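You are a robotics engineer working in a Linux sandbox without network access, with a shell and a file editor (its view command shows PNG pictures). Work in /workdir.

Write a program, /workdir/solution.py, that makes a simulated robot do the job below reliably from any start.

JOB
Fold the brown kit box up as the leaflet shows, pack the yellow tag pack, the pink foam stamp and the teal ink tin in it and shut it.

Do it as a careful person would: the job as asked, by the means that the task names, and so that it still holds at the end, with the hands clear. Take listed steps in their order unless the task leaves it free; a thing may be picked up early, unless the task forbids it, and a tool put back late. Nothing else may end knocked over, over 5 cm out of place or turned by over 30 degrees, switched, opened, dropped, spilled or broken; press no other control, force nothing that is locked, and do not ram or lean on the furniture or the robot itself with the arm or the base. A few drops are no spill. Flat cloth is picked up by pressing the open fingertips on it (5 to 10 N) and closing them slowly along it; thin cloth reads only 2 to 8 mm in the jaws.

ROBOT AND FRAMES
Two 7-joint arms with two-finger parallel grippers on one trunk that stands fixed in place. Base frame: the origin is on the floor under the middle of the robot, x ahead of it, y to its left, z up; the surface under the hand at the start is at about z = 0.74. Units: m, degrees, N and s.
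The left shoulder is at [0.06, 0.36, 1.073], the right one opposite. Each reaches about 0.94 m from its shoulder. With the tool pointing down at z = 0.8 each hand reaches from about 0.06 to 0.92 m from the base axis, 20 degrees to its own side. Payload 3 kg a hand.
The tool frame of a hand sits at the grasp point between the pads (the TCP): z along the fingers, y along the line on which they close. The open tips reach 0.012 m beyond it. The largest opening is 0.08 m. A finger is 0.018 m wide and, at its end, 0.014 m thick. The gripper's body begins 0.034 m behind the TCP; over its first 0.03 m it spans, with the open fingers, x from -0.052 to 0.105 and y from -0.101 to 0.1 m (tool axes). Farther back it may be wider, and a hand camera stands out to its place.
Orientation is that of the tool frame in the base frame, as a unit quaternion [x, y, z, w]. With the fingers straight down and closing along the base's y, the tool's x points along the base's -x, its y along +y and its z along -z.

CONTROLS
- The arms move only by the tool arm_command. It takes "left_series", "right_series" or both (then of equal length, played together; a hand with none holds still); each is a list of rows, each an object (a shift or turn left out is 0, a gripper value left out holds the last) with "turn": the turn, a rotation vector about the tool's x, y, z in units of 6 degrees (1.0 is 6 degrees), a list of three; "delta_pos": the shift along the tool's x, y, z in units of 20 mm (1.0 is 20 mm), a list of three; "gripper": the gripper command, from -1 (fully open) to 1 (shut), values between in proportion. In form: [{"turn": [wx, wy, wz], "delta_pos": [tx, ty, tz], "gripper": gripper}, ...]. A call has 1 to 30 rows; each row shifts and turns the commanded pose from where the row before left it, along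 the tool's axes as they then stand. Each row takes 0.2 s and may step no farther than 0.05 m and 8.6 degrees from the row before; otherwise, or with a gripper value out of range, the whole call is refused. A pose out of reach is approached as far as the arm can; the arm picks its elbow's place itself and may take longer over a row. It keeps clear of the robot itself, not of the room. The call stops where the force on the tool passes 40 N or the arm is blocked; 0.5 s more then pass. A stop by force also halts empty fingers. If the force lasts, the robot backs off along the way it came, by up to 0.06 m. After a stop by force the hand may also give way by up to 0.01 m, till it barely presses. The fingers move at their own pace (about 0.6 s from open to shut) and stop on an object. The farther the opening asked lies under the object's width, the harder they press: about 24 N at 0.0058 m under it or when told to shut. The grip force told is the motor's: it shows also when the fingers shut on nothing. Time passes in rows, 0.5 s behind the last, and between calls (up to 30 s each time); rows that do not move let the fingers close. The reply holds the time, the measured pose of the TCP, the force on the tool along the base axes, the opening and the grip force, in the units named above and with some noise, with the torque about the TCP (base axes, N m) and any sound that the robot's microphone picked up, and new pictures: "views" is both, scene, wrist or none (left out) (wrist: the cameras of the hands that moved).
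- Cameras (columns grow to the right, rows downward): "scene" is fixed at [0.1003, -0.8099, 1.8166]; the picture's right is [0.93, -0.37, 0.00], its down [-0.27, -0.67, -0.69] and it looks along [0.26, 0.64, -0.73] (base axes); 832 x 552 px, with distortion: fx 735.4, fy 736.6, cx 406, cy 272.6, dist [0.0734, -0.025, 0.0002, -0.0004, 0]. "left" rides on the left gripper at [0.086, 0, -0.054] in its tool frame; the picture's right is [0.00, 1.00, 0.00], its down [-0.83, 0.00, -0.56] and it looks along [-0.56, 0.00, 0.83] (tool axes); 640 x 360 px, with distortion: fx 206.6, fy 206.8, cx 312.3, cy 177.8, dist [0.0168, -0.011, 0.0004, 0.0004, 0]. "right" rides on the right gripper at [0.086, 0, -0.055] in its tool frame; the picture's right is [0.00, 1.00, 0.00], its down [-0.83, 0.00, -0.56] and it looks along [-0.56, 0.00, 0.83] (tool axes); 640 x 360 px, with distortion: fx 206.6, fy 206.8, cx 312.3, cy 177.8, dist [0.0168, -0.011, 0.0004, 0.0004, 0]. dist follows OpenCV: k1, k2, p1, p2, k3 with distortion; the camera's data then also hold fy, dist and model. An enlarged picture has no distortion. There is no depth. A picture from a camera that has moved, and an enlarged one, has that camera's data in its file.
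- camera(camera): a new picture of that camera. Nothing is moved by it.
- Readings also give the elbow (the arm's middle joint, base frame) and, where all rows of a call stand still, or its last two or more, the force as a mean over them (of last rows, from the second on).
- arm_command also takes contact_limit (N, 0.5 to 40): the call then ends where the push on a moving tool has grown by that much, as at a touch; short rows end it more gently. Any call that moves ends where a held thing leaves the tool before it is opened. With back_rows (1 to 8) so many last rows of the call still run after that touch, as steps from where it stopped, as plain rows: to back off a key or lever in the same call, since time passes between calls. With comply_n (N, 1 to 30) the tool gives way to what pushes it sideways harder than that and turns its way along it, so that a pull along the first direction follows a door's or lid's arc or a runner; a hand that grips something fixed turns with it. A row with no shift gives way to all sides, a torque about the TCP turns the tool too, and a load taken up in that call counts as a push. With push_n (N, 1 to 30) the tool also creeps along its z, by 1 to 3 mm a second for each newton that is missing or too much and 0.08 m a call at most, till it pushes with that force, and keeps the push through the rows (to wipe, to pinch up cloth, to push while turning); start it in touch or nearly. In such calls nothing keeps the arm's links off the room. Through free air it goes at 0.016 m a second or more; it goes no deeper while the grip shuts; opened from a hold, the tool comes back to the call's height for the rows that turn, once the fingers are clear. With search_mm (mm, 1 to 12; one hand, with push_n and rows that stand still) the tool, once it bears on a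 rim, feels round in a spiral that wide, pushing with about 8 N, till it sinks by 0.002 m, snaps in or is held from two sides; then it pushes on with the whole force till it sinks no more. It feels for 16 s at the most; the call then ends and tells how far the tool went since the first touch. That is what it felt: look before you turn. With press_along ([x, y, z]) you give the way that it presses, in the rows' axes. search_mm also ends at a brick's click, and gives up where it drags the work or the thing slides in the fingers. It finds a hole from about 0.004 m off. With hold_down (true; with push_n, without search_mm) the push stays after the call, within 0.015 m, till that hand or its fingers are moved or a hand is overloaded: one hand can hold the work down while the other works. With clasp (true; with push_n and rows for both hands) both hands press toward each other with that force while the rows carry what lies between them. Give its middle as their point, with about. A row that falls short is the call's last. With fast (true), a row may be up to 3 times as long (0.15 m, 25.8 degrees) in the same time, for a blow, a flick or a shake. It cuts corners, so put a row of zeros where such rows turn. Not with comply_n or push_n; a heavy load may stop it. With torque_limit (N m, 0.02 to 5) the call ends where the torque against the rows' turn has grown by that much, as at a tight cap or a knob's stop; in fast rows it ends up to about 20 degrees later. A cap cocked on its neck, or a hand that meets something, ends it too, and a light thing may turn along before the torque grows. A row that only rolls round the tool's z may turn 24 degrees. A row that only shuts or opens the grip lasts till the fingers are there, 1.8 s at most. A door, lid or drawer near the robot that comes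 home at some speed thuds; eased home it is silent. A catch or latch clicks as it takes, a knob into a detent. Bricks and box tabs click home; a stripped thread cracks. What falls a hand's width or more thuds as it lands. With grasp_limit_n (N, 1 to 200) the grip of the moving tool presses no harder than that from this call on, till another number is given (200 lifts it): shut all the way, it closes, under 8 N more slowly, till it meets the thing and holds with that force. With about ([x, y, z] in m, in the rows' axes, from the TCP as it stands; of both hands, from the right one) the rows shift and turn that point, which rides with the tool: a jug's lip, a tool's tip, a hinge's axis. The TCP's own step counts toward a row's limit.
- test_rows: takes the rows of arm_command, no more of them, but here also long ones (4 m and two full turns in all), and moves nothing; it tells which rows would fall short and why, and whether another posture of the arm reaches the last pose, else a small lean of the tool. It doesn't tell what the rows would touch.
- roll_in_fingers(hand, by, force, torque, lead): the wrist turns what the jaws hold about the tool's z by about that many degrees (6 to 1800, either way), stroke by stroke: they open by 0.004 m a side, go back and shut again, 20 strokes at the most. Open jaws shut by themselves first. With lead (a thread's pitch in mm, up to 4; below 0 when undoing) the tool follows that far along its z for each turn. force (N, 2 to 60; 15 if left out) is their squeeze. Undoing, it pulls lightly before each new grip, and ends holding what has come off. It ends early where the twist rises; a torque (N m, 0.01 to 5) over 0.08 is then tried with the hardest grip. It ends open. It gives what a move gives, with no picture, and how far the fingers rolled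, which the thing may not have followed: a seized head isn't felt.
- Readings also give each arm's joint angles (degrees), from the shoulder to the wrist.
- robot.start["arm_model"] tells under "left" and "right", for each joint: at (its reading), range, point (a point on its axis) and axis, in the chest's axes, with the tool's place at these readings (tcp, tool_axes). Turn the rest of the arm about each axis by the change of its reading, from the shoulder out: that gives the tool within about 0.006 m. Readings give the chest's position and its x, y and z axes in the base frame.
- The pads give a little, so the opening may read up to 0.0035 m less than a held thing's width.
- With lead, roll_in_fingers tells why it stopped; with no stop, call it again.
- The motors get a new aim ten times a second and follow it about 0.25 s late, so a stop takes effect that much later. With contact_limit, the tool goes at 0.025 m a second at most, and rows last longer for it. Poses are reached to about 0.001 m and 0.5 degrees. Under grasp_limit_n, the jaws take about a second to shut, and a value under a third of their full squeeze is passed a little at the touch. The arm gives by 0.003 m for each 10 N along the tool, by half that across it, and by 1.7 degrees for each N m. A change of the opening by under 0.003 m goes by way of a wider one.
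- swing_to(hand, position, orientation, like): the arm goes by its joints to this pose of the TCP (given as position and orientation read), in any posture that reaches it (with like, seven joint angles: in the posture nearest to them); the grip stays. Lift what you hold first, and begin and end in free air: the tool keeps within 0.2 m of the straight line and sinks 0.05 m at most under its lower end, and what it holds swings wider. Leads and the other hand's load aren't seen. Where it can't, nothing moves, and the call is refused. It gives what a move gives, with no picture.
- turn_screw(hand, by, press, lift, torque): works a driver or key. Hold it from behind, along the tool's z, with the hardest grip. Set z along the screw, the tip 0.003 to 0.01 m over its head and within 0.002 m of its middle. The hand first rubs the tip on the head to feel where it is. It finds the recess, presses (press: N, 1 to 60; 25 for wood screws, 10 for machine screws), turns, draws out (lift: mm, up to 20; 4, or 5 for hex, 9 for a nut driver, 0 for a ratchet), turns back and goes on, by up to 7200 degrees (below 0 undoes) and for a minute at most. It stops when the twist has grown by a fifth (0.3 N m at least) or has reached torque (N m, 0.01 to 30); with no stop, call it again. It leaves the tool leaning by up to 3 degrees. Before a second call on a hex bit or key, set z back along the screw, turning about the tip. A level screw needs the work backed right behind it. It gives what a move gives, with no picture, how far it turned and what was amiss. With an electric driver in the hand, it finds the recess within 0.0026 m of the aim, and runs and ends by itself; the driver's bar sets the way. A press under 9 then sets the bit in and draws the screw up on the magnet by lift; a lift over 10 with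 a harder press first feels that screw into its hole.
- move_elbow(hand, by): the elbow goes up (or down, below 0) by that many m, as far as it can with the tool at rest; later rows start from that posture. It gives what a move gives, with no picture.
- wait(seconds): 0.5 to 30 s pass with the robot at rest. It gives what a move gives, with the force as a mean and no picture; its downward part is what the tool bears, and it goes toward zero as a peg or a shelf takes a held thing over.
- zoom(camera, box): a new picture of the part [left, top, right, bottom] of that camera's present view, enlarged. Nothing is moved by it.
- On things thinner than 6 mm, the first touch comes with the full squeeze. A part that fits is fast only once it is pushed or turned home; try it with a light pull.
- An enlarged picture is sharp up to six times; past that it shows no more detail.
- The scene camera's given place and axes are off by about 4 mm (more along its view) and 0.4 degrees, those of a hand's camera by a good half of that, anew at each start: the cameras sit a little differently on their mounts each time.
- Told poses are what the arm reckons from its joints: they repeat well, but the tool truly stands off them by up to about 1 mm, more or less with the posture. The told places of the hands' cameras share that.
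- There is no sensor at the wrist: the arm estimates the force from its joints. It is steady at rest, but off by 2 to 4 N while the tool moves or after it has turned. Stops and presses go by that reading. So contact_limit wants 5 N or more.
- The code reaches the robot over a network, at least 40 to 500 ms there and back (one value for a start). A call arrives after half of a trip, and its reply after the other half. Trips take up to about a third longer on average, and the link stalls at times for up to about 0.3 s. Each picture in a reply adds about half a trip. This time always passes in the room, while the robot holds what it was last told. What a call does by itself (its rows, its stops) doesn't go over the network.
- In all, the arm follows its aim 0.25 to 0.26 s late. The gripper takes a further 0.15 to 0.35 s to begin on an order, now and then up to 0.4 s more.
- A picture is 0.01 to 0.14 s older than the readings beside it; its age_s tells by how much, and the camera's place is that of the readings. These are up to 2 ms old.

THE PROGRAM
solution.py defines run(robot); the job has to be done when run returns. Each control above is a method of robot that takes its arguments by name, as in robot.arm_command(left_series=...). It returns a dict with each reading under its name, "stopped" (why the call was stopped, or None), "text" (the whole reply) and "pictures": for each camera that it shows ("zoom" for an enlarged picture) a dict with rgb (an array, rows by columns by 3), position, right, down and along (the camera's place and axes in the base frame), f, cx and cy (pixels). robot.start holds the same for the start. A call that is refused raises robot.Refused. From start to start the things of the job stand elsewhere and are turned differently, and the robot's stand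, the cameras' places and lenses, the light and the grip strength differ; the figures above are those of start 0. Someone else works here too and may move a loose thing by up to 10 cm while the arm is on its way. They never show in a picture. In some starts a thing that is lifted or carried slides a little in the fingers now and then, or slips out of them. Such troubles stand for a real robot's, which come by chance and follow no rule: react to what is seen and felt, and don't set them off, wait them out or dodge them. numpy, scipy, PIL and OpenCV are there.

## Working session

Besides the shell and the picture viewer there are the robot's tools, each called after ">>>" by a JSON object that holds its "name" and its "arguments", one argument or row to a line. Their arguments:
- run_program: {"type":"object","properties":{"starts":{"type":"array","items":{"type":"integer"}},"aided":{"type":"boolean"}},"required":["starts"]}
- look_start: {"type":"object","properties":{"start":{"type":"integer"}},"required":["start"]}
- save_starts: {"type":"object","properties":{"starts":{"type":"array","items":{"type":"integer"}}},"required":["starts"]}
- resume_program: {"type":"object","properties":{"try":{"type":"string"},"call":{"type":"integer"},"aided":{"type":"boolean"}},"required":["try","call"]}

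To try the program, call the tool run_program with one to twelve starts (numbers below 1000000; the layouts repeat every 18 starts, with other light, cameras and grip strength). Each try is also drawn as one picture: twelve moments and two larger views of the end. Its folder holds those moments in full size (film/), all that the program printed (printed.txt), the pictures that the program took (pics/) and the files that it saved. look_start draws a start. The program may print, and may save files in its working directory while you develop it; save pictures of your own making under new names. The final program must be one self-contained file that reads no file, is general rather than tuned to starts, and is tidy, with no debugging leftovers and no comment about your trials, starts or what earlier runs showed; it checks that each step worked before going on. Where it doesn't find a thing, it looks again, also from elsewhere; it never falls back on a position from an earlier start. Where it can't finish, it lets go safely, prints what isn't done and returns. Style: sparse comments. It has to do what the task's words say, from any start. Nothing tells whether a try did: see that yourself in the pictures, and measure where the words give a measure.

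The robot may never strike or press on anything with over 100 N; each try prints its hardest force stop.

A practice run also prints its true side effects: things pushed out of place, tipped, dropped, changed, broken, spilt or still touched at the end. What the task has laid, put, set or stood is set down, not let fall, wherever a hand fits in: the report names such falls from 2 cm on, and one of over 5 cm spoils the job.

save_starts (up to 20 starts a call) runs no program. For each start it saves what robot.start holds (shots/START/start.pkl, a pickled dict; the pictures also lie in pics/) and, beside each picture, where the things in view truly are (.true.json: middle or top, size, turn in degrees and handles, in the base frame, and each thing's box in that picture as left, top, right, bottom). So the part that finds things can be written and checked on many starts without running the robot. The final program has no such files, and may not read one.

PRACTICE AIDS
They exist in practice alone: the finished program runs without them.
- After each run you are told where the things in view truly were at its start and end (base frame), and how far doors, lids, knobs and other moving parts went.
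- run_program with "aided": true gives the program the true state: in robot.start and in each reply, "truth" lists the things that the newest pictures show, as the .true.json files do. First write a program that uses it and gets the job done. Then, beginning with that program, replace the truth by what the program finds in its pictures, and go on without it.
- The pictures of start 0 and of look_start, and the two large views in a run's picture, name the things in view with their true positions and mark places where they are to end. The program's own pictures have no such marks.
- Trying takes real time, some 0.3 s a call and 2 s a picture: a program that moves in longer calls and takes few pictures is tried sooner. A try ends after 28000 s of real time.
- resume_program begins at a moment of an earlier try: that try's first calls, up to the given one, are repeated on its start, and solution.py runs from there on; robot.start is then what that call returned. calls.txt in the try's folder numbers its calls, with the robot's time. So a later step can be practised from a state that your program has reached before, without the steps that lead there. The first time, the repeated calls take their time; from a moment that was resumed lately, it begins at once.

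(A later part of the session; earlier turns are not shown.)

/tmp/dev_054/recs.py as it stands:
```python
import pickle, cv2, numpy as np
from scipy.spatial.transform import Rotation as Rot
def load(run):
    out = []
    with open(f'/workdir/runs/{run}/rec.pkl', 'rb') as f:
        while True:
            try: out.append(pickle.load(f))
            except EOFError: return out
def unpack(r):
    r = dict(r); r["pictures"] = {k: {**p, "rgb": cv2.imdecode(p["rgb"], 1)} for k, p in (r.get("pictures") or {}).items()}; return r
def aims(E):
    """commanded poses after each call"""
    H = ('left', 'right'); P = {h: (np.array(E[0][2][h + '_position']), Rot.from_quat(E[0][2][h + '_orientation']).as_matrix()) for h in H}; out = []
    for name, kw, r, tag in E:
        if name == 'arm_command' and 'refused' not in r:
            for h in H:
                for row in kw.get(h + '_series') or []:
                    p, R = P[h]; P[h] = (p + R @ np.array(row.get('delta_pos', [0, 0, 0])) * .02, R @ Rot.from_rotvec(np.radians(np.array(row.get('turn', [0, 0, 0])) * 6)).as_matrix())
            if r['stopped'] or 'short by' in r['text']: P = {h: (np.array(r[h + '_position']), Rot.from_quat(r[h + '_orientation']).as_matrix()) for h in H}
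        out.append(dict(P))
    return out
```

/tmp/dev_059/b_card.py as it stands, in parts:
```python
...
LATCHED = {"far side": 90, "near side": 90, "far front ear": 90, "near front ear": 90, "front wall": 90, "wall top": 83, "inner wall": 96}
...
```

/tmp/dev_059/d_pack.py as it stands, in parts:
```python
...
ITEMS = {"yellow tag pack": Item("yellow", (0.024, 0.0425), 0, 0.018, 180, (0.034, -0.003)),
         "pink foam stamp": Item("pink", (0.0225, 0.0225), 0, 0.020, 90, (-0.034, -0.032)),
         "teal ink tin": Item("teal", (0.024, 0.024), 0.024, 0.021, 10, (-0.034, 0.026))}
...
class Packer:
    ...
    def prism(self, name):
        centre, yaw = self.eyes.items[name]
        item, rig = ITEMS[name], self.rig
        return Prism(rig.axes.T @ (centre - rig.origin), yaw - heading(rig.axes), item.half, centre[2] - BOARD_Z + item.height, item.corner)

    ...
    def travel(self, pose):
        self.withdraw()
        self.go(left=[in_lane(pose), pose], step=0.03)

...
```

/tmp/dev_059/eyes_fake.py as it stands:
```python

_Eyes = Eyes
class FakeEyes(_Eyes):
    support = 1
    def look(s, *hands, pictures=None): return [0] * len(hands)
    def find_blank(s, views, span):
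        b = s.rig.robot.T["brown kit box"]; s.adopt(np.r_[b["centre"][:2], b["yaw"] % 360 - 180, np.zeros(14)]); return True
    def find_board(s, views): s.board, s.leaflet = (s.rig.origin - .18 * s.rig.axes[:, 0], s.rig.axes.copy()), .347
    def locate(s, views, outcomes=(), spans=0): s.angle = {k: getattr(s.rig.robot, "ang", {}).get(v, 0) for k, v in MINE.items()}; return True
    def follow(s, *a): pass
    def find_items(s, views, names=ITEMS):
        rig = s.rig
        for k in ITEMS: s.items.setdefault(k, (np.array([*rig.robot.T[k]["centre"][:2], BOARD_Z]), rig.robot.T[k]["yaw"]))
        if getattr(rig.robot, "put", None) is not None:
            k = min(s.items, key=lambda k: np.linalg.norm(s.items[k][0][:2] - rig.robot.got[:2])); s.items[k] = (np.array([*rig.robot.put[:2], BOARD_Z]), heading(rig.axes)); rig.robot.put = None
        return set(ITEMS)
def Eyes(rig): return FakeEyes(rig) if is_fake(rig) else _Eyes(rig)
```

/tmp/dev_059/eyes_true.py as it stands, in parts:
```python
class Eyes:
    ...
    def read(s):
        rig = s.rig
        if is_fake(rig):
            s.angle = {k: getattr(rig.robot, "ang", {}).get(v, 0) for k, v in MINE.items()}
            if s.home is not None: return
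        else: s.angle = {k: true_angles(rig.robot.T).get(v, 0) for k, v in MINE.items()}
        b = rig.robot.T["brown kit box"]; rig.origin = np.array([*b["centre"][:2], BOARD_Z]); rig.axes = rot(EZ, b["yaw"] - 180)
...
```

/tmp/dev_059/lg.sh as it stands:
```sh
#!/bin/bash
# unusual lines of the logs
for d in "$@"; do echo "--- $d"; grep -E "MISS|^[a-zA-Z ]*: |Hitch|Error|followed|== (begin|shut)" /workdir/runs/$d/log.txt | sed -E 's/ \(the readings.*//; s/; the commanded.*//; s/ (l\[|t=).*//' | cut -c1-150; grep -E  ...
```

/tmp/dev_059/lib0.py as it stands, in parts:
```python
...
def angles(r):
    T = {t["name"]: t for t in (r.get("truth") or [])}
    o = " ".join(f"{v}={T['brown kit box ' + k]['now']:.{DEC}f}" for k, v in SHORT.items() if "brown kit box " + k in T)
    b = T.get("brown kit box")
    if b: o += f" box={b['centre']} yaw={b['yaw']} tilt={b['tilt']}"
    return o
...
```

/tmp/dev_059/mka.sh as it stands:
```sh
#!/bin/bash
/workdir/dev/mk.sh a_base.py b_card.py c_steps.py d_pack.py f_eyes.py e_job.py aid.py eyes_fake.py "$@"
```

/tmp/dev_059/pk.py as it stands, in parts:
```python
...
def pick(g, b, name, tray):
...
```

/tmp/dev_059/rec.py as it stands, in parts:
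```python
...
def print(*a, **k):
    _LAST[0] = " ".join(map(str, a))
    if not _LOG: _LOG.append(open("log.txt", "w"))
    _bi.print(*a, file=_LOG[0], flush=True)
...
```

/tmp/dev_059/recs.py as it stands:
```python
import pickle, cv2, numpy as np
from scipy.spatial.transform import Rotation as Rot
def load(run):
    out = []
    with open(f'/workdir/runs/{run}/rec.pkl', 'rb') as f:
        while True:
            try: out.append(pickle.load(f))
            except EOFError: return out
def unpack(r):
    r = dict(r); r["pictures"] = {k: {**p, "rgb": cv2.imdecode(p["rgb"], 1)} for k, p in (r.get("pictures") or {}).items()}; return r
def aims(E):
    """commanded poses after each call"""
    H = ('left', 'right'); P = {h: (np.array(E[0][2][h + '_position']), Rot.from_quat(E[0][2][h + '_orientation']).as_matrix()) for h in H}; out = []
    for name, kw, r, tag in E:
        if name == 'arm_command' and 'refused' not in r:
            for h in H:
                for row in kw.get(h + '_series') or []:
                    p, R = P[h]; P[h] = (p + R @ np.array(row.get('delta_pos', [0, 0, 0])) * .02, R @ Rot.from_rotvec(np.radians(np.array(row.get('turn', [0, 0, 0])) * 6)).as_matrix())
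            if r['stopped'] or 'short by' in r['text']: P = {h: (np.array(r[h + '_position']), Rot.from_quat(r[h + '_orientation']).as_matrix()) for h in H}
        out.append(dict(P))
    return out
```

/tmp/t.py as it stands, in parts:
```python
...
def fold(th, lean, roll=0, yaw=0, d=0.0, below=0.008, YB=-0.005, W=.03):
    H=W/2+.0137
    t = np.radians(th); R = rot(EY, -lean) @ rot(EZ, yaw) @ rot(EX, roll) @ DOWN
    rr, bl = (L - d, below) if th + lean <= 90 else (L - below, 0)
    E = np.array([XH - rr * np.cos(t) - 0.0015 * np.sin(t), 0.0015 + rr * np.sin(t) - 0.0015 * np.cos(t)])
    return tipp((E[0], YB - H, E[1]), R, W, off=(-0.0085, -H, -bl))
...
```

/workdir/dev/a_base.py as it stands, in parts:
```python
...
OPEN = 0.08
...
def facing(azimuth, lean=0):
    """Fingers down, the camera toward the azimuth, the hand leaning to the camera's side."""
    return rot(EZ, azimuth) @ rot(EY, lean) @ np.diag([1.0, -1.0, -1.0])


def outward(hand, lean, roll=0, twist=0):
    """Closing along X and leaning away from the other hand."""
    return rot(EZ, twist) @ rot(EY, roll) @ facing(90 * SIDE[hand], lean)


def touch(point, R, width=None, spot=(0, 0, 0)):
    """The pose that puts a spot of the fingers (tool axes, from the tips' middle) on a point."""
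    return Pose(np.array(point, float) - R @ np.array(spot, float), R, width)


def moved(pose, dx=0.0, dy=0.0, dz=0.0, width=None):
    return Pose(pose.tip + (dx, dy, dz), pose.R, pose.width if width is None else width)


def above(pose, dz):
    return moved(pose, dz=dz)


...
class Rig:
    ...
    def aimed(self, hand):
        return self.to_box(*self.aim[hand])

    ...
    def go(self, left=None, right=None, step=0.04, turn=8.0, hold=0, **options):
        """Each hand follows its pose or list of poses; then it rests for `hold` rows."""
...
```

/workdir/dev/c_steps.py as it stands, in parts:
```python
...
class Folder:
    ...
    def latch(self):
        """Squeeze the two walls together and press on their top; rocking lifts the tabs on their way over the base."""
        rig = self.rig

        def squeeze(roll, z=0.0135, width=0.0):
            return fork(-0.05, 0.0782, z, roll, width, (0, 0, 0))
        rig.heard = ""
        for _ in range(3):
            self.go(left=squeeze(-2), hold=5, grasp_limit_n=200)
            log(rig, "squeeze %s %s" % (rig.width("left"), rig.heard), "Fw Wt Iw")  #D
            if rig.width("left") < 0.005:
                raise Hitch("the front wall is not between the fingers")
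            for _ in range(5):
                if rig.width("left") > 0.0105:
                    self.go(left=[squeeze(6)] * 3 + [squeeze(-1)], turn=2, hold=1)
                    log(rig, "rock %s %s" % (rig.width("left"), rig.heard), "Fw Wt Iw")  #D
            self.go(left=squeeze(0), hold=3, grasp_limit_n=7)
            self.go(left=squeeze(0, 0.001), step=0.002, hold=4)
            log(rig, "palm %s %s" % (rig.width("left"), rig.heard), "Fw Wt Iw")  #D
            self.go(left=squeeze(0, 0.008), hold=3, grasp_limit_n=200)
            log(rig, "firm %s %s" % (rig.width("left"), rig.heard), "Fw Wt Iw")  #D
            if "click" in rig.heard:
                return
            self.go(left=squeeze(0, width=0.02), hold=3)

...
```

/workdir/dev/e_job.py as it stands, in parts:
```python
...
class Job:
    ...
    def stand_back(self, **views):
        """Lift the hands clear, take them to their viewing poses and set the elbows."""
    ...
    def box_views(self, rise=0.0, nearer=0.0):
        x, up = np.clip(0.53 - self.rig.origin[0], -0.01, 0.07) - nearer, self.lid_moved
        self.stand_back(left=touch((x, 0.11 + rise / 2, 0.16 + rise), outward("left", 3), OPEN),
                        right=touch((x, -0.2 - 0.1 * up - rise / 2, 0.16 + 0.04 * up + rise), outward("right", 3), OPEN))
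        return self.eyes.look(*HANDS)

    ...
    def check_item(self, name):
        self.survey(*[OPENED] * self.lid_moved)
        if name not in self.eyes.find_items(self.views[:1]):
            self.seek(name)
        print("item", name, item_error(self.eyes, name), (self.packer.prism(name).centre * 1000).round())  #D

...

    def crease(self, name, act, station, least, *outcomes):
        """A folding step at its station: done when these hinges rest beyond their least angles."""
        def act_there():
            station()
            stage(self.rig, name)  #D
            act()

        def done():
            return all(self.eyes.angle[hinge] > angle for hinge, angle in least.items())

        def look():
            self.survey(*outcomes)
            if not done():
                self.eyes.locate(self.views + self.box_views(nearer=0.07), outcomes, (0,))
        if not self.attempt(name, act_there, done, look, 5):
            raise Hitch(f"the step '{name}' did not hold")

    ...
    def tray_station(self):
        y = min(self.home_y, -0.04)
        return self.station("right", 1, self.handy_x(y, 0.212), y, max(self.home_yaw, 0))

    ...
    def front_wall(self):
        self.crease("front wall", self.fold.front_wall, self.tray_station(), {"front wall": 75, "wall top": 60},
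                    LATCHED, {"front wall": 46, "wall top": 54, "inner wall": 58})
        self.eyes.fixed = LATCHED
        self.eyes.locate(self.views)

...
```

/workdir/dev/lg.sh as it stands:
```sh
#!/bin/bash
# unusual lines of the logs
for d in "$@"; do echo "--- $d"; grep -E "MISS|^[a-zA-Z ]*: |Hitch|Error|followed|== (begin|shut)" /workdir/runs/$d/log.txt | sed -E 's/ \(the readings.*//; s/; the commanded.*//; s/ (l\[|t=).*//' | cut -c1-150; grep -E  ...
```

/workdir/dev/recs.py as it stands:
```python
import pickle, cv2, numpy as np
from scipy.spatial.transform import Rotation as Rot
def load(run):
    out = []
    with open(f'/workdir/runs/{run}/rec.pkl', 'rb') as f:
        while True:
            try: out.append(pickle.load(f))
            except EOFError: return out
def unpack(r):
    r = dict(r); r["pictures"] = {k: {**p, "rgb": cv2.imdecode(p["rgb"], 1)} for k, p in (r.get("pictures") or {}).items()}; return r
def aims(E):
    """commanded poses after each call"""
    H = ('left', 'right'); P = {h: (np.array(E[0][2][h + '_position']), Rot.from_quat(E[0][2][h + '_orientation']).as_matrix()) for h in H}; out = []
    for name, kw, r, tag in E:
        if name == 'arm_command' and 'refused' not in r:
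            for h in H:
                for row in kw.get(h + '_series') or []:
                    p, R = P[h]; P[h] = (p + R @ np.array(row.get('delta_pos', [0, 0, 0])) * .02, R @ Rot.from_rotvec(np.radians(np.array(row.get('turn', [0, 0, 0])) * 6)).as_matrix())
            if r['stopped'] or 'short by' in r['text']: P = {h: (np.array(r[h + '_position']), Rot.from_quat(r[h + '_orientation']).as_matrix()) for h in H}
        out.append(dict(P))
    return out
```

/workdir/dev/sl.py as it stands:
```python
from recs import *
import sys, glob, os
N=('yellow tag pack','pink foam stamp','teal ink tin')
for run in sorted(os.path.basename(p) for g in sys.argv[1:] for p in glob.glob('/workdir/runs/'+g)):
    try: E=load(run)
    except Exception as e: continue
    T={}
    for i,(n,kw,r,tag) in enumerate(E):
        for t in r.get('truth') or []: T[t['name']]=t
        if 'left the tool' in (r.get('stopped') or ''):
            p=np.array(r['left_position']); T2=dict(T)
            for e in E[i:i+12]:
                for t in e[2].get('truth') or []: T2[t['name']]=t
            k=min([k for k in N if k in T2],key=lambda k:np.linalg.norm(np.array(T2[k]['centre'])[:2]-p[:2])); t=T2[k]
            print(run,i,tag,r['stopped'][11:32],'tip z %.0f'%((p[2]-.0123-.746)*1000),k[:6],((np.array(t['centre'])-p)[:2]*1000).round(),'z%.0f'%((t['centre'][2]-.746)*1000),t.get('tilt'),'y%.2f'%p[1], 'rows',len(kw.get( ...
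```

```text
truly, at the start (base frame, m): brown kit box middle [0.601, -0.076, 0.747], turned -173.0 degrees; yellow tag pack middle [0.641, 0.295, 0.755], turned -25.0 degrees; brown kit box inside top [0.601, -0.077, 0.749], turned -173.0 degrees; pink foam stamp middle [0.406, 0.207, 0.756], turned 73.0 degrees; teal ink tin middle [0.45, 0.321, 0.756], turned -88.0 degrees; leaflet middle [0.864, -0.064, 0.879], turned -83.0 degrees; black work board middle [0.693, -0.086, 0.743], turned -83.0 degrees; brown kit box back wall middle [0.615, -0.183, 0.747], turned to -0.0 degrees (shut 90.0, open 0.0); brown kit box left side middle [0.718, -0.061, 0.747], turned to 0.0 degrees (shut 90.0, open 0.0); brown kit box left back ear middle [0.732, -0.167, 0.747], turned to 0.0 degrees (shut 90.0, open 0.0); brown kit box front wall middle [0.587, 0.032, 0.747], turned to -0.0 degrees (shut 90.0, open 0.0); brown kit box right side middle [0.484, -0.091, 0.747], turned to 0.0 degrees (shut 90.0, open 0.0); brown kit box left front ear middle [0.704, 0.046, 0.747], turned to -0.0 degrees (shut 90.0, open 0.0); brown kit box right back ear middle [0.498, -0.198, 0.747], turned to 0.0 degrees (shut 90.0, open 0.0); brown kit box wall top middle [0.583, 0.061, 0.747], turned to -0.0 degrees (shut 90.0, open 0.0); brown kit box lid middle [0.628, -0.285, 0.747], turned to 0.0 degrees (shut 90.0, open 0.0)
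truly, at the end (base frame, m): brown kit box middle [0.552, -0.07, 0.747], turned -174.0 degrees; yellow tag pack middle [0.641, 0.295, 0.755], turned -25.0 degrees; brown kit box inside top [0.553, -0.072, 0.749], turned -174.0 degrees; pink foam stamp middle [0.407, 0.207, 0.756], turned 73.0 degrees; teal ink tin middle [0.45, 0.321, 0.756], turned -88.0 degrees; brown kit box wall top middle [0.544, 0.008, 0.801], turned to 86.0 degrees (shut 90.0, open 0.0); brown kit box right front ear middle [0.481, 0.001, 0.774], turned to 89.6 degrees (shut 90.0, open 0.0); brown kit box front wall middle [0.543, 0.011, 0.774], turned to 89.5 degrees (shut 90.0, open 0.0); brown kit box inner wall middle [0.544, 0.004, 0.775], turned to 93.2 degrees (shut 90.0, open 0.0); brown kit box right lid wing middle [0.469, -0.295, 0.748], turned to 0.1 degrees (shut 90.0, open 0.0); brown kit box right back ear middle [0.466, -0.187, 0.774], turned to -14.5 degrees (shut 90.0, open 0.0); brown kit box right side middle [0.461, -0.08, 0.774], turned to 89.1 degrees (shut 90.0, open 0.0); brown kit box lid middle [0.576, -0.28, 0.747], turned to -0.0 degrees (shut 90.0, open 0.0); brown kit box back wall middle [0.564, -0.178, 0.747], turned to 0.0 degrees (shut 90.0, open 0.0); brown kit box lid flap middle [0.587, -0.378, 0.747], turned to 0.0 degrees (shut 90.0, open 0.0); brown kit box left back ear middle [0.66, -0.166, 0.774], turned to -11.4 degrees (shut 90.0, open 0.0)
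truly, parts that move: brown kit box back wall turns from 90 (shut) to 0 (open) degrees: -0 at the start, -0.1 to 1.8 on the way, 0 at the end; brown kit box left side turns from 90 (shut) to 0 (open) degrees: 0 at the start, 0 to 146.5 on the way, 90.8 at the end; brown kit box left back ear turns from 90 (shut) to 0 (open) degrees: 0 at the start, -27.9 to 0 on the way, -11.4 at the end; brown kit box front wall turns from 90 (shut) to 0 (open) degrees: -0 at the start, -0 to 90.6 on the way, 89.5 at the end; brown kit box right side turns from 90 (shut) to 0 (open) degrees: 0 at the start, -4.5 to 148.3 on the way, 89.1 at the end; brown kit box left front ear turns from 90 (shut) to 0 (open) degrees: -0 at the start, -27.9 to 143.2 on the way, 89.6 at the end; brown kit box right back ear turns from 90 (shut) to 0 (open) degrees: 0 at the start, -33.7 to 1.1 on the way, -14.5 at the end; brown kit box wall top turns from 90 (shut) to 0 (open) degrees: -0 at the start, -0 to 97.7 on the way, 86 at the end
END Giving up: the step 'front wall' did not hold. Not done: front wall up and latched, back e front wall> call 269 Ls=91 Rs=89 Lfe=90 Rfe=90 Fw=90 Wt=86 Iw=93 Lbe=-11 Rbe=-14 Bw=0 Lid=-0 Lw=0 Rw=0 Fl=0 box=[0.552, -0.07] yaw=-174.0

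start 65: the program ran to its end; ended at 570 s after 281 calls; force stops 0; side effects: none; picture: runs/062_start65/film.png
truly, at the start (base frame, m): brown kit box middle [0.598, -0.097, 0.747], turned -175.0 degrees; yellow tag pack middle [0.485, 0.178, 0.755], turned -28.0 degrees; brown kit box inside top [0.598, -0.099, 0.749], turned -175.0 degrees; pink foam stamp middle [0.724, 0.192, 0.756], turned -90.0 degrees; teal ink tin middle [0.61, 0.147, 0.756], turned 97.0 degrees; brown kit box right back ear middle [0.49, -0.214, 0.747], turned to 0.0 degrees (shut 90.0, open 0.0); brown kit box right side middle [0.481, -0.107, 0.747], turned to 0.0 degrees (shut 90.0, open 0.0); brown kit box back wall middle [0.607, -0.205, 0.747], turned to -0.0 degrees (shut 90.0, open 0.0); brown kit box inner wall middle [0.584, 0.07, 0.747], turned to -0.0 degrees (shut 90.0, open 0.0); brown kit box right lid wing middle [0.509, -0.32, 0.747], turned to 0.0 degrees (shut 90.0, open 0.0); brown kit box wall top middle [0.587, 0.04, 0.747], turned to -0.0 degrees (shut 90.0, open 0.0); brown kit box lid middle [0.616, -0.308, 0.747], turned to 0.0 degrees (shut 90.0, open 0.0); brown kit box right front ear middle [0.472, 0.0, 0.747], turned to -0.0 degrees (shut 90.0, open 0.0); brown kit box front wall middle [0.589, 0.011, 0.747], turned to -0.0 degrees (shut 90.0, open 0.0); black work board middle [0.69, -0.111, 0.743], turned -85.0 degrees; brown kit box left back ear middle [0.725, -0.195, 0.747], turned to 0.0 degrees (shut 90.0, open 0.0)
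truly, at the end (base frame, m): brown kit box middle [0.555, -0.095, 0.747], turned -175.0 degrees; yellow tag pack middle [0.485, 0.178, 0.755], turned -28.0 degrees; brown kit box inside top [0.555, -0.097, 0.749], turned -175.0 degrees; pink foam stamp middle [0.724, 0.192, 0.756], turned -90.0 degrees; teal ink tin middle [0.61, 0.147, 0.756], turned 97.0 degrees; brown kit box wall top middle [0.549, -0.017, 0.801], turned to 87.3 degrees (shut 90.0, open 0.0); brown kit box right front ear middle [0.487, -0.022, 0.774], turned to 89.6 degrees (shut 90.0, open 0.0); brown kit box front wall middle [0.549, -0.014, 0.774], turned to 89.5 degrees (shut 90.0, open 0.0); brown kit box inner wall middle [0.549, -0.021, 0.775], turned to 91.9 degrees (shut 90.0, open 0.0); brown kit box right lid wing middle [0.465, -0.318, 0.748], turned to 0.1 degrees (shut 90.0, open 0.0); brown kit box right back ear middle [0.463, -0.209, 0.774], turned to -18.0 degrees (shut 90.0, open 0.0); brown kit box right side middle [0.464, -0.103, 0.774], turned to 89.1 degrees (shut 90.0, open 0.0); brown kit box lid middle [0.572, -0.306, 0.747], turned to 0.0 degrees (shut 90.0, open 0.0); brown kit box back wall middle [0.564, -0.203, 0.747], turned to -0.0 degrees (shut 90.0, open 0.0); brown kit box lid flap middle [0.58, -0.404, 0.747], turned to 0.0 degrees (shut 90.0, open 0.0); brown kit box left back ear middle [0.66, -0.194, 0.774], turned to -10.3 degrees (shut 90.0, open 0.0)
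truly, parts that move: brown kit box right back ear turns from 90 (shut) to 0 (open) degrees: 0 at the start, -40 to 1.7 on the way, -18 at the end; brown kit box right side turns from 90 (shut) to 0 (open) degrees: 0 at the start, -4.6 to 149.8 on the way, 89.1 at the end; brown kit box back wall turns from 90 (shut) to 0 (open) degrees: -0 at the start, -0.1 to 1.5 on the way, -0 at the end; brown kit box inner wall turns from 90 (shut) to 0 (open) degrees: -0 at the start, -0 to 101.7 on the way, 91.9 at the end; brown kit box right lid wing turns from 90 (shut) to 0 (open) degrees: 0 at the start, 0 to 0.1 on the way, 0.1 at the end; brown kit box wall top turns from 90 (shut) to 0 (open) degrees: -0 at the start, -0 to 97.7 on the way, 87.3 at the end; brown kit box lid turns from 90 (shut) to 0 (open) degrees: 0 at the start, -0.1 to 0.1 on the way, 0 at the end; brown kit box right front ear turns from 90 (shut) to 0 (open) degrees: -0 at the start, -40 to 150.2 on the way, 89.6 at the end
END Giving up: the step 'front wall' did not hold. Not done: front wall up and latched, back e front wall> call 281 Ls=90 Rs=89 Lfe=90 Rfe=90 Fw=90 Wt=87 Iw=92 Lbe=-10 Rbe=-18 Bw=-0 Lid=0 Lw=0 Rw=0 Fl=0 box=[0.555, -0.095] yaw=-175.0

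start 68: the program ran to its end; ended at 584 s after 318 calls; force stops 0; side effects: none; picture: runs/062_start68/film.png
truly, at the start (base frame, m): brown kit box middle [0.689, 0.049, 0.747], turned -177.0 degrees; yellow tag pack middle [0.684, 0.384, 0.755], turned 67.0 degrees; brown kit box inside top [0.689, 0.048, 0.749], turned -177.0 degrees; pink foam stamp middle [0.622, 0.469, 0.756], turned 36.0 degrees; teal ink tin middle [0.804, 0.265, 0.756], turned 174.0 degrees; brown kit box right front ear middle [0.566, 0.151, 0.747], turned to -0.0 degrees (shut 90.0, open 0.0); brown kit box inner wall middle [0.681, 0.217, 0.747], turned to -0.0 degrees (shut 90.0, open 0.0); brown kit box right back ear middle [0.576, -0.064, 0.747], turned to 0.0 degrees (shut 90.0, open 0.0); brown kit box wall top middle [0.683, 0.187, 0.747], turned to -0.0 degrees (shut 90.0, open 0.0); brown kit box right side middle [0.571, 0.044, 0.747], turned to 0.0 degrees (shut 90.0, open 0.0); brown kit box front wall middle [0.684, 0.158, 0.747], turned to -0.0 degrees (shut 90.0, open 0.0); brown kit box right lid wing middle [0.592, -0.17, 0.747], turned to 0.0 degrees (shut 90.0, open 0.0); brown kit box back wall middle [0.694, -0.059, 0.747], turned to -0.0 degrees (shut 90.0, open 0.0)
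truly, at the end (base frame, m): brown kit box wall top middle [0.613, 0.006, 0.801], turned to 81.9 degrees (shut 90.0, open 0.0); brown kit box front wall middle [0.613, 0.01, 0.774], turned to 89.5 degrees (shut 90.0, open 0.0); brown kit box inner wall middle [0.614, 0.002, 0.775], turned to 97.2 degrees (shut 90.0, open 0.0); brown kit box lid middle [0.62, -0.076, 0.797], turned to 92.0 degrees (shut 90.0, open 0.0); brown kit box right lid wing middle [0.533, -0.081, 0.777], turned to 88.0 degrees (shut 90.0, open 0.0); brown kit box right side middle [0.529, -0.08, 0.774], turned to 89.7 degrees (shut 90.0, open 0.0); brown kit box left side middle [0.711, -0.064, 0.774], turned to 89.7 degrees (shut 90.0, open 0.0); brown kit box back wall middle [0.627, -0.153, 0.774], turned to 90.5 degrees (shut 90.0, open 0.0); black work board middle [0.78, 0.032, 0.743], turned -87.0 degrees; leaflet middle [0.952, 0.04, 0.879], turned -87.0 degrees; yellow t-shirt middle [0.801, -0.739, 0.773], its own corners (two of the hem, then the upper outer ends) [[0.891, -0.708, 0.75], [0.809, -0.701, 0.741], [0.73, -0.669, 0.745], [0.837, -0.825, 0.741]], the middle of its top edge [0.72, -0.777, 0.754], 20% lying open
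truly, parts that move: brown kit box right front ear turns from 90 (shut) to 0 (open) degrees: -0 at the start, -27.5 to 146.6 on the way, 89.6 at the end; brown kit box inner wall turns from 90 (shut) to 0 (open) degrees: -0 at the start, -0 to 109.3 on the way, 97.2 at the end; brown kit box right back ear turns from 90 (shut) to 0 (open) degrees: 0 at the start, -27.5 to 160.3 on the way, 92.5 at the end; brown kit box wall top turns from 90 (shut) to 0 (open) degrees: -0 at the start, -0 to 97.8 on the way, 81.9 at the end; brown kit box right side turns from 90 (shut) to 0 (open) degrees: 0 at the start, -3.4 to 146.2 on the way, 89.7 at the end; brown kit box front wall turns from 90 (shut) to 0 (open) degrees: -0 at the start, -0.1 to 90.6 on the way, 89.5 at the end; brown kit box right lid wing turns from 90 (shut) to 0 (open) degrees: 0 at the start, -5.7 to 112 on the way, 88 at the end; brown kit box back wall turns from 90 (shut) to 0 (open) degrees: -0 at the start, -5.6 to 90.6 on the way, 90.5 at the end
END The box is folded, packed and shut. shut> call 318 Ls=90 Rs=90 Lfe=90 Rfe=90 Fw=90 Wt=82 Iw=97 Lbe=93 Rbe=92 Bw=90 Lid=92 Lw=88 Rw=88 Fl=92 box=[0.62, -0.072] yaw=-175.0
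```

```bash
cd /workdir/dev; ./lg.sh $(ls ../runs | grep ^062_) 2>&1 | grep -v "^MISS 2[0-9] left" | cut -c1-200 | awk '/---/{print;next} !/== begin/' | head -120
```

```text
--- 062_start54
pack: stopped in row 9 (left hand): the held thing left the tool
368 followed sup0.46 err-0.5,-1.2,-0.1 
379 == shut sup0.68 err0.8,0.8,0.2 
pack  x4; sup0.46 sup0.61 
--- 062_start55
MISS 120 left [ 0.7 -1.1  4.6] [-1.  1. -0.]
pack: stopped in row 15 (left hand): the held thing left the tool
336 followed sup0.49 err0.7,2.0,0.2 
347 == shut sup0.71 err0.5,2.2,-0.1 
pack  x4; sup0.49 sup0.53 
--- 062_start56
MISS 37 right [-4.   0.2 -1. ] [-3.  1.  1.]
MISS 100 right [0.6 1.2 4. ] [-0. -2. -2.]
322 followed sup0.33 err-0.9,-0.1,-0.0 
333 == shut sup0.61 err1.0,0.5,0.2 
pack  x3; sup0.33 sup0.60 
--- 062_start57
320 followed sup0.39 err-1.4,0.6,-1.0 
331 == shut sup0.66 err-0.0,1.0,0.4 
pack  x3; sup0.39 sup0.60 
--- 062_start58
MISS 118 left [ 1.8 -1.1  3.9] [-1. -2. -0.]
pack: stopped in row 11 (left hand): the held thing left the tool
MISS 298 left [-0.1  3.1 -0.2] [-1. -1. -0.]
338 followed sup0.58 err-1.1,1.2,0.4 
349 == shut sup0.72 err-0.6,1.8,-0.2 
pack  x4; sup0.58 sup0.71 
--- 062_start59
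328 followed sup0.77 err-0.2,-0.1,-0.3 
339 == shut sup0.68 err0.1,0.9,0.2 Fl:92~73
pack  x3; sup0.68 sup0.71 
--- 062_start60
344 followed sup0.65 err0.1,-0.3,0.4 
355 == shut sup0.59 err0.7,0.4,0.0 
pack  x3; sup0.59 sup0.65 
--- 062_start61
334 followed sup0.33 err-2.0,2.5,-1.9 
344 == shut sup0.60 err-0.7,2.4,0.0 
pack  x3; sup0.33 sup0.59 
--- 062_start62
347 followed sup0.63 err-1.0,-1.3,0.4 
358 == shut sup0.72 err-0.2,-0.0,-0.1 
pack  x3; sup0.63 sup0.66 
--- 062_start64
Giving up: the step 'front wall' did not hold. Not done: front wall up and latched, back ears in, wings and flap up, back wall up, packing, shutting t
front wall x5; sup0.68 sup0.71 
--- 062_start65
MISS 74 right [ 2.  -0.1  3.7] [ 1.  2. -1.]
Giving up: the step 'front wall' did not hold. Not done: front wall up and latched, back ears in, wings and flap up, back wall up, packing, shutting t
front wall x2; front wall x3; sup0.76 sup0.76 
--- 062_start68
MISS 119 left [ 1.3 -0.6  3.5] [ 1.  1. -1.]
307 followed sup0.56 err-0.0,0.5,1.2 
318 == shut sup0.70 err0.6,1.7,-0.0 
pack  x3; sup0.56 sup0.64 
```

```bash
cd /workdir/dev; grep -E "== front wall|: " ../runs/062_start64/log.txt ../runs/062_start65/log.txt | cut -c1-220; OMP_NUM_THREADS=1 ONLY='front wall' python3 vb.py 062_start64 062_start65 2>&1 | cut -c1-200 | head -30
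```

```text
../runs/062_start64/log.txt:99 palm 0.0094 heard: click, click l[-49,79,11]F[-6,9,24] r[94,-40,29]F[2,-1,4] Fw=90 Wt=84 Iw=96 d[3,0,1] 0 sw-3,33
../runs/062_start64/log.txt:100 firm 0.0091 heard: click, click l[-49,79,11]F[-3,4,9] r[94,-40,29]F[3,-1,5] Fw=90 Wt=84 Iw=96 d[3,0,1] 0 sw-3,33
../runs/062_start64/log.txt:115 == front wall sup0.71 err-0.7,-0.1,-0.1 Wt:84~56 t=202 Lbe=-12 Rbe=-15 d[1,0,2] 0 sw0,33
../runs/062_start64/log.txt:153 == front wall sup0.74 err-0.7,-0.2,-0.0 Wt:85~55 Rs:89~83 t=267 Lbe=-12 Rbe=-15 d[0,1,1] 0 sw0,33
../runs/062_start64/log.txt:191 == front wall sup0.76 err-0.6,-0.2,-0.1 Wt:85~55 t=332 Lbe=-11 Rbe=-14 d[1,0,1] 0 sw-1,33
../runs/062_start64/log.txt:229 == front wall sup0.77 err-0.7,-0.3,-0.1 Wt:85~53 t=398 Lbe=-11 Rbe=-14 d[1,0,1] 0 sw-2,32
../runs/062_start64/log.txt:267 == front wall sup0.78 err-0.7,-0.6,-0.0 Wt:86~53 t=463 Lbe=-11 Rbe=-14 d[1,1,1] -0 sw-4,35
../runs/062_start64/log.txt:Giving up: the step 'front wall' did not hold. Not done: front wall up and latched, back ears in, wings and flap up, back wall up, packing, shutting the lid.
../runs/062_start65/log.txt:98 palm 0.0095 heard: click, click l[-50,79,11]F[-3,6,20] r[93,-40,29]F[2,-3,5] Fw=90 Wt=82 Iw=98 d[2,0,1] -0 sw-4,34
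../runs/062_start65/log.txt:99 firm 0.0092 heard: click, click l[-50,79,11]F[1,2,5] r[94,-40,29]F[1,-3,6] Fw=90 Wt=83 Iw=97 d[2,0,1] -0 sw-4,34
../runs/062_start65/log.txt:113 == front wall sup0.79 err1.3,-0.1,-0.2 Wt:83~59 t=239 Lbe=-10 Rbe=-18 d[-1,1,1] -0 sw1,36
../runs/062_start65/log.txt:151 == front wall sup0.79 err1.2,-0.3,-0.2 Wt:85~58 t=315 Lbe=-10 Rbe=-18 d[-1,0,2] -0 sw0,34
../runs/062_start65/log.txt:203 == front wall sup0.76 err1.2,-0.3,-0.2 Wt:85~58 t=411 Lbe=-10 Rbe=-18 d[-1,1,2] -0 sw-1,34
../runs/062_start65/log.txt:241 == front wall sup0.80 err1.4,-0.2,-0.2 Wt:86~58 t=487 Lbe=-10 Rbe=-18 d[-1,0,1] 1 sw-3,34
../runs/062_start65/log.txt:279 == front wall sup0.78 err1.3,-0.3,-0.1 Wt:87~58 t=564 Lbe=-10 Rbe=-18 d[-2,1,1] 1 sw-4,35
../runs/062_start65/log.txt:Giving up: the step 'front wall' did not hold. Not done: front wall up and latched, back ears in, wings and flap up, back wall up, packing, shutting the lid.
== 062_start64 sup0.90 err-0.8,-0.4,-0.2 
111 front wall>  sup0.74 err-1.1,-0.1,-0.1 Fw:90~81 1.7s 0.65-1217[] 0.66-645[] 0.74-464[] 0.72-469[]
115 front wall>  sup0.65 err-1.3,0.1,0.0  0.4s 0.65-444[]
149 front wall>  sup0.70 err-1.0,-0.1,-0.0  0.4s 0.70-452[]
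153 front wall>  sup0.64 err-1.2,-0.2,0.1  0.4s 0.64-445[]
187 front wall>  sup0.67 err-0.8,-0.1,-0.0  0.6s 0.64-434[] 0.67-434[]
191 front wall>  sup0.64 err-0.9,-0.1,-0.1  0.4s 0.64-444[]
225 front wall>  sup0.68 err-0.9,-0.1,-0.1  0.6s 0.68-449[] 0.66-450[]
229 front wall>  sup0.65 err-1.1,-0.4,-0.1  0.4s 0.65-447[]
263 front wall>  sup0.74 err-0.8,-0.4,-0.0  0.7s 0.74-441[] 0.74-442[]
267 front wall>  sup0.63 err-1.2,-0.4,0.0  0.4s 0.63-451[]
== 062_start65 sup0.91 err0.9,-0.6,-0.1 
109 front wall>  sup0.79 err1.3,-0.2,-0.3  2.0s 0.77-474[] 0.56-1261[] 0.68-667[] 0.79-473[]
113 front wall>  sup0.69 err1.1,-0.0,-0.2  0.7s 0.68-450[] 0.69-449[]
147 front wall>  sup0.78 err1.0,-0.2,0.0  0.8s 0.77-479[] 0.78-478[]
151 front wall>  sup0.69 err1.0,-0.2,-0.1  0.6s 0.69-453[] 0.69-454[]
199 front wall>  sup0.77 err0.7,-0.2,-0.2  0.9s 0.77-471[] 0.77-471[]
203 front wall>  sup0.63 err1.0,-0.2,-0.1  0.6s 0.63-445[] 0.62-445[]
237 front wall>  sup0.77 err1.1,-0.0,-0.2  0.7s 0.77-480[] 0.76-480[]
241 front wall>  sup0.69 err1.0,-0.2,-0.2  0.7s 0.69-453[] 0.68-454[]
275 front wall>  sup0.77 err0.9,-0.2,-0.1  0.8s 0.77-480[] 0.77-481[]
279 front wall>  sup0.67 err1.1,-0.2,-0.1  0.6s 0.67-448[] 0.66-448[]
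```

```bash
cd /workdir/dev; python3 sl.py '062*'; cat > hd.py <<'E'
from recs import *
import sys, glob, os, collections
C=collections.Counter()
for run in sorted(os.path.basename(p) for g in sys.argv[1:] for p in glob.glob('/workdir/runs/'+g)):
    for i,(n,kw,r,tag) in enumerate(load(run)):
        for l in r.get('text','').splitlines():
            if l.startswith('heard'): C[tag,l[:80]]+=1
for k,v in C.items(): print(v,k)
E
python3 hd.py '059*' '061*' '062*'; grep -c palm ../runs/06[12]*/log.txt | cut -d: -f2 | tr '\n' ' '; for r in 54 55 58; do grep -A3 "left the tool" ../runs/062_start$r/log.txt | cut -c1-140; done
```

```text
062_start54 307 pack row 9 (left hand): th tip z 79 yellow [  41. -102.] z12 0 y0.03 rows 14
062_start55 257 pack row 15 (left hand): t tip z 80 yellow [ -5. 123.] z9 0 y-0.07 rows 15
062_start58 297 pack row 11 (left hand): t tip z 80 teal i [  2. 124.] z10 0 y0.22 rows 20
28 ('front wall', 'heard: click, click')
1 1 1 1 1 1 1 1 1 1 1 1 1 1 1 1 1 13 13 1 pack: stopped in row 9 (left hand): the held thing left the tool; the commanded pose is now the measured one
item pink foam stamp sc0.65 err0,-0,0,3 [  0. 227.   0.]
314 == pack sup0.64 err0.4,0.6,-0.0 Fl:92~100 t=522 Lbe=92 Rbe=90 Bw=42 Lid=11 Lw=50 Rw=54 Fl=92 d[0,-1,1] -0 sw0,35
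plan pink foam stamp room 9 az 87 [0.    0.227 0.006] [0. 0.]
pack: stopped in row 15 (left hand): the held thing left the tool; the commanded pose is now the measured one
item yellow tag pack sc0.59 err2,5,0,-2 [ 36. 136.   0.]
261 == pack sup0.53 err0.5,2.3,-0.0 Fl:86~102 t=535 Lbe=94 Rbe=92 Bw=42 Lid=11 Lw=50 Rw=55 Fl=86 d[-1,-2,1] 1 sw5,34
plan yellow tag pack room 6 az 101 [0.036 0.136 0.012] [0. 0.]
pack: stopped in row 11 (left hand): the held thing left the tool; the commanded pose is now the measured one
MISS 298 left [-0.1  3.1 -0.2] [-1. -1. -0.]
item teal ink tin sc0.90 err-1,0,0,-1 [ 24. 418.   0.]
304 == pack sup0.77 err-0.2,1.6,-0.0 Fl:92~100 t=529 Lbe=91 Rbe=92 Bw=42 Lid=11 Lw=52 Rw=56 Fl=92 d[1,-1,1] -0 sw0,40
```

```bash
cd /workdir/dev; python3 - <<'E'
s=open('c_steps.py').read()
s=s.replace('''        rig.heard = ""
        for _ in range(3):''','''        for _ in range(3):''')
s=s.replace('''            if "click" in rig.heard:
                return
''','''            if rig.heard.count("click") >= 2:
                return
''')
open('c_steps.py','w').write(s)
s=open('e_job.py').read()
s=s.replace('''    def crease(self, name, act, station, least, *outcomes):
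        """A folding step at its station: done when these hinges rest beyond their least angles."""''','''    def crease(self, name, act, station, least, *outcomes, sound=""):
        """A folding step at its station: done when these hinges rest beyond their least angles and its sound was heard."""''')
s=s.replace('''            return all(self.eyes.angle[hinge] > angle for hinge, angle in least.items())
''','''            return all(self.eyes.angle[hinge] > angle for hinge, angle in least.items()) and sound in self.rig.heard
''')
s=s.replace('''        self.crease("front wall", self.fold.front_wall, self.tray_station(), {"front wall": 75, "wall top": 60},
                    LATCHED, {"front wall": 46, "wall top": 54, "inner wall": 58})''','''        self.rig.heard = ""
        self.crease("front wall", self.fold.front_wall, self.tray_station(), {"front wall": 70},
                    LATCHED, {"front wall": 46, "wall top": 54, "inner wall": 58}, sound="click")''')
open('e_job.py','w').write(s)
s=open('eyes_fake.py').read()
s=s.replace("def locate(s, views, outcomes=(), spans=0): s.angle","def locate(s, views, outcomes=(), spans=0): s.rig.heard += 'click'; s.angle")
open('eyes_fake.py','w').write(s)
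E
cat > x2.py <<'E'

def _drops(self):
    P, rig = self.packer, self.rig
    for name, (x, y) in zip(ITEMS, SPOTS):
        self.check_item(name)
        grasp = P.pick(name)._replace(width=None)
        if abs(x) > 1: x, y = P.prism(list(ITEMS)[int(abs(x)) - 2]).centre[:2] + (0.005, y)
        P.travel(touch((x, y, 0.08), facing(90)))
        rig.go(left=moved(rig.aimed("left"), width=0.07), hold=5)
        rig.go(left=above(rig.aimed("left"), 0.05))
    self.box_views()
    self.stand_back(left=touch((0, 0.13, 0.11), outward("left", 0), OPEN)); self.eyes.look("left")
    for name in ITEMS:
        t = rig.robot.T[name]; print("DROP", name, ((np.array(t["centre"]) - rig.origin) @ rig.axes * 1000).round(), t["yaw"], t["tilt"])
    raise SystemError("done")
Job.pack = _drops
E
for r in 57 59 60 61; do grep -E "== back wall" ../runs/062_start$r/log.txt | cut -c1-30; done
(cat x2.py; echo "SPOTS=[(0.055,0.06),(0,0.066),(-0.055,0.066)]") > x3.py; FROM=062_start57 ./mka.sh x3.py
```

```text
244 == back wall sup0.69 err-0
252 == back wall sup0.84 err-0
269 == back wall sup0.78 err0.
251 == back wall sup0.62 err-0
```

>>> {"name": "resume_program", "arguments": {
  "try": "062_start57",
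  "call": 244,
  "aided": true
}}

```text
start 57: the program ran to its end; ended at 548 s after 77 calls; force stops 0; side effects: kit ink was dropped, not set down; kit stamp was dropped, not set down; yellow tag pack was let fall 4 cm into its place; pink foam stamp was let fall 7 cm into its place; teal ink tin was let fall 6 cm into its place; picture: runs/063_start57/film.png
truly, at the start (base frame, m): brown kit box middle [0.609, -0.033, 0.747], turned -177.0 degrees; yellow tag pack middle [0.66, 0.284, 0.755], turned 99.0 degrees; brown kit box inside top [0.609, -0.035, 0.749], turned -177.0 degrees; pink foam stamp middle [0.553, 0.217, 0.756], turned -99.0 degrees; teal ink tin middle [0.542, 0.294, 0.756], turned -83.0 degrees; brown kit box right side middle [0.491, -0.039, 0.747], turned to 0.0 degrees (shut 90.0, open 0.0); brown kit box right front ear middle [0.486, 0.068, 0.747], turned to -0.0 degrees (shut 90.0, open 0.0); brown kit box right back ear middle [0.496, -0.147, 0.747], turned to 0.0 degrees (shut 90.0, open 0.0); brown kit box front wall middle [0.604, 0.075, 0.747], turned to -0.0 degrees (shut 90.0, open 0.0); brown kit box back wall middle [0.614, -0.142, 0.747], turned to -0.0 degrees (shut 90.0, open 0.0); brown kit box wall top middle [0.602, 0.105, 0.747], turned to -0.0 degrees (shut 90.0, open 0.0); brown kit box inner wall middle [0.601, 0.134, 0.747], turned to -0.0 degrees (shut 90.0, open 0.0); brown kit box right lid wing middle [0.512, -0.253, 0.747], turned to 0.0 degrees (shut 90.0, open 0.0); black work board middle [0.7, -0.051, 0.743], turned -87.0 degrees; brown kit box left side middle [0.727, -0.028, 0.747], turned to 0.0 degrees (shut 90.0, open 0.0); brown kit box lid middle [0.619, -0.244, 0.747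], turned to 0.0 degrees (shut 90.0, open 0.0)
truly, at the end (base frame, m): brown kit box middle [0.56, -0.08, 0.747], turned -177.0 degrees; yellow tag pack middle [0.617, -0.034, 0.785], turned 10.0 degrees; brown kit box inside top [0.56, -0.081, 0.749], turned -177.0 degrees; pink foam stamp middle [0.558, -0.063, 0.759], turned 93.0 degrees; teal ink tin middle [0.504, -0.058, 0.759], turned 116.0 degrees; brown kit box wall top middle [0.556, -0.001, 0.801], turned to 85.7 degrees (shut 90.0, open 0.0); brown kit box front wall middle [0.555, 0.002, 0.774], turned to 89.5 degrees (shut 90.0, open 0.0); brown kit box inner wall middle [0.556, -0.005, 0.775], turned to 93.5 degrees (shut 90.0, open 0.0); brown kit box lid flap middle [0.571, -0.277, 0.916], turned to 92.2 degrees (shut 90.0, open 0.0); brown kit box lid middle [0.57, -0.248, 0.843], turned to 10.9 degrees (shut 90.0, open 0.0); brown kit box right side middle [0.469, -0.085, 0.774], turned to 90.3 degrees (shut 90.0, open 0.0); brown kit box left side middle [0.652, -0.074, 0.774], turned to 89.8 degrees (shut 90.0, open 0.0); brown kit box right lid wing middle [0.471, -0.242, 0.856], turned to 55.0 degrees (shut 90.0, open 0.0); brown kit box left lid wing middle [0.668, -0.231, 0.856], turned to 53.5 degrees (shut 90.0, open 0.0); black work board middle [0.7, -0.051, 0.743], turned -87.0 degrees; brown kit box right back ear middle [0.503, -0.161, 0.774], turned to 91.4 degrees (shut 90.0, open 0.0)
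truly, parts that move: brown kit box right side turns from 90 (shut) to 0 (open) degrees: 0 at the start, -4.3 to 149.6 on the way, 90.3 at the end; brown kit box right front ear turns from 90 (shut) to 0 (open) degrees: -0 at the start, -39.5 to 149.8 on the way, 89.6 at the end; brown kit box right back ear turns from 90 (shut) to 0 (open) degrees: 0 at the start, -39.4 to 158.6 on the way, 91.4 at the end; brown kit box front wall turns from 90 (shut) to 0 (open) degrees: -0 at the start, -0 to 90.6 on the way, 89.5 at the end; brown kit box back wall turns from 90 (shut) to 0 (open) degrees: -0 at the start, -0.1 to 90.5 on the way, 41.3 at the end; brown kit box wall top turns from 90 (shut) to 0 (open) degrees: -0 at the start, -0.1 to 97.5 on the way, 85.7 at the end; brown kit box inner wall turns from 90 (shut) to 0 (open) degrees: -0 at the start, -0 to 102.8 on the way, 93.5 at the end; brown kit box right lid wing turns from 90 (shut) to 0 (open) degrees: 0 at the start, -6.2 to 97.7 on the way, 55 at the end
replaying 242 calls
FAILED SystemError('done')
END Traceback (most recent call last):
  File "solution.py", line 1596, in run
    try: _run(P back wall> call 319 Ls=90 Rs=90 Lfe=90 Rfe=90 Fw=90 Wt=86 Iw=94 Lbe=91 Rbe=91 Bw=41 Lid=11 Lw=54 Rw=55 Fl=92 box=[0.56, -0.08] yaw=-177.0
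```

```bash
cd /workdir/dev; grep DROP ../runs/063_start57/log.txt; cat pv.py; ls ../runs/063_start57/pics | tail -4
```

```text
DROP yellow tag pack [60. 41. 39.] 10.0 45
DROP pink foam stamp [-0. 16. 13.] 93.0 180
DROP teal ink tin [-54.  23.  13.] 116.0 180
from vlib import *
ims=[]
for a in sys.argv[1:]:
    run,c=a.split(':'); i,tag,r,T=[s for s in surveys(run) if s[0]==int(c)][0]; o=np.r_[true_state(T)[:2],.746]
    v=views_of(r,{h:np.zeros(6) for h in HANDS},o=o)[0]; print(a,np.exp(v.board_colour(o))-4,{k[0]:T[k]['centre'] for k in ITEMS})
    m=np.zeros_like(v.rgb)
    for k,c in (('white',(200,200,200)),('brown',(150,100,40)),('pink',(255,0,200)),('teal',(0,200,200)),('yellow',(255,255,0))): m[v.colour[k]]=c
    ims+=[v.rgb.clip(0,255).astype(np.uint8),(m*(.5+.5*v.free[...,None])).astype(np.uint8)]
save(ims,2)
363_right.json
363_right.png
366_left.json
366_left.png
```

```bash
cd /workdir/dev; python3 pv.py 063_start57:315 063_start57:319 | cut -c1-100
```

```text
063_start57:315 [32.4176 29.9865 28.7327] {'y': [0.617, -0.034, 0.785], 'p': [0.558, -0.063, 0.759],
063_start57:319 [29.4556 27.3762 26.298 ] {'y': [0.617, -0.034, 0.785], 'p': [0.558, -0.063, 0.759],
```

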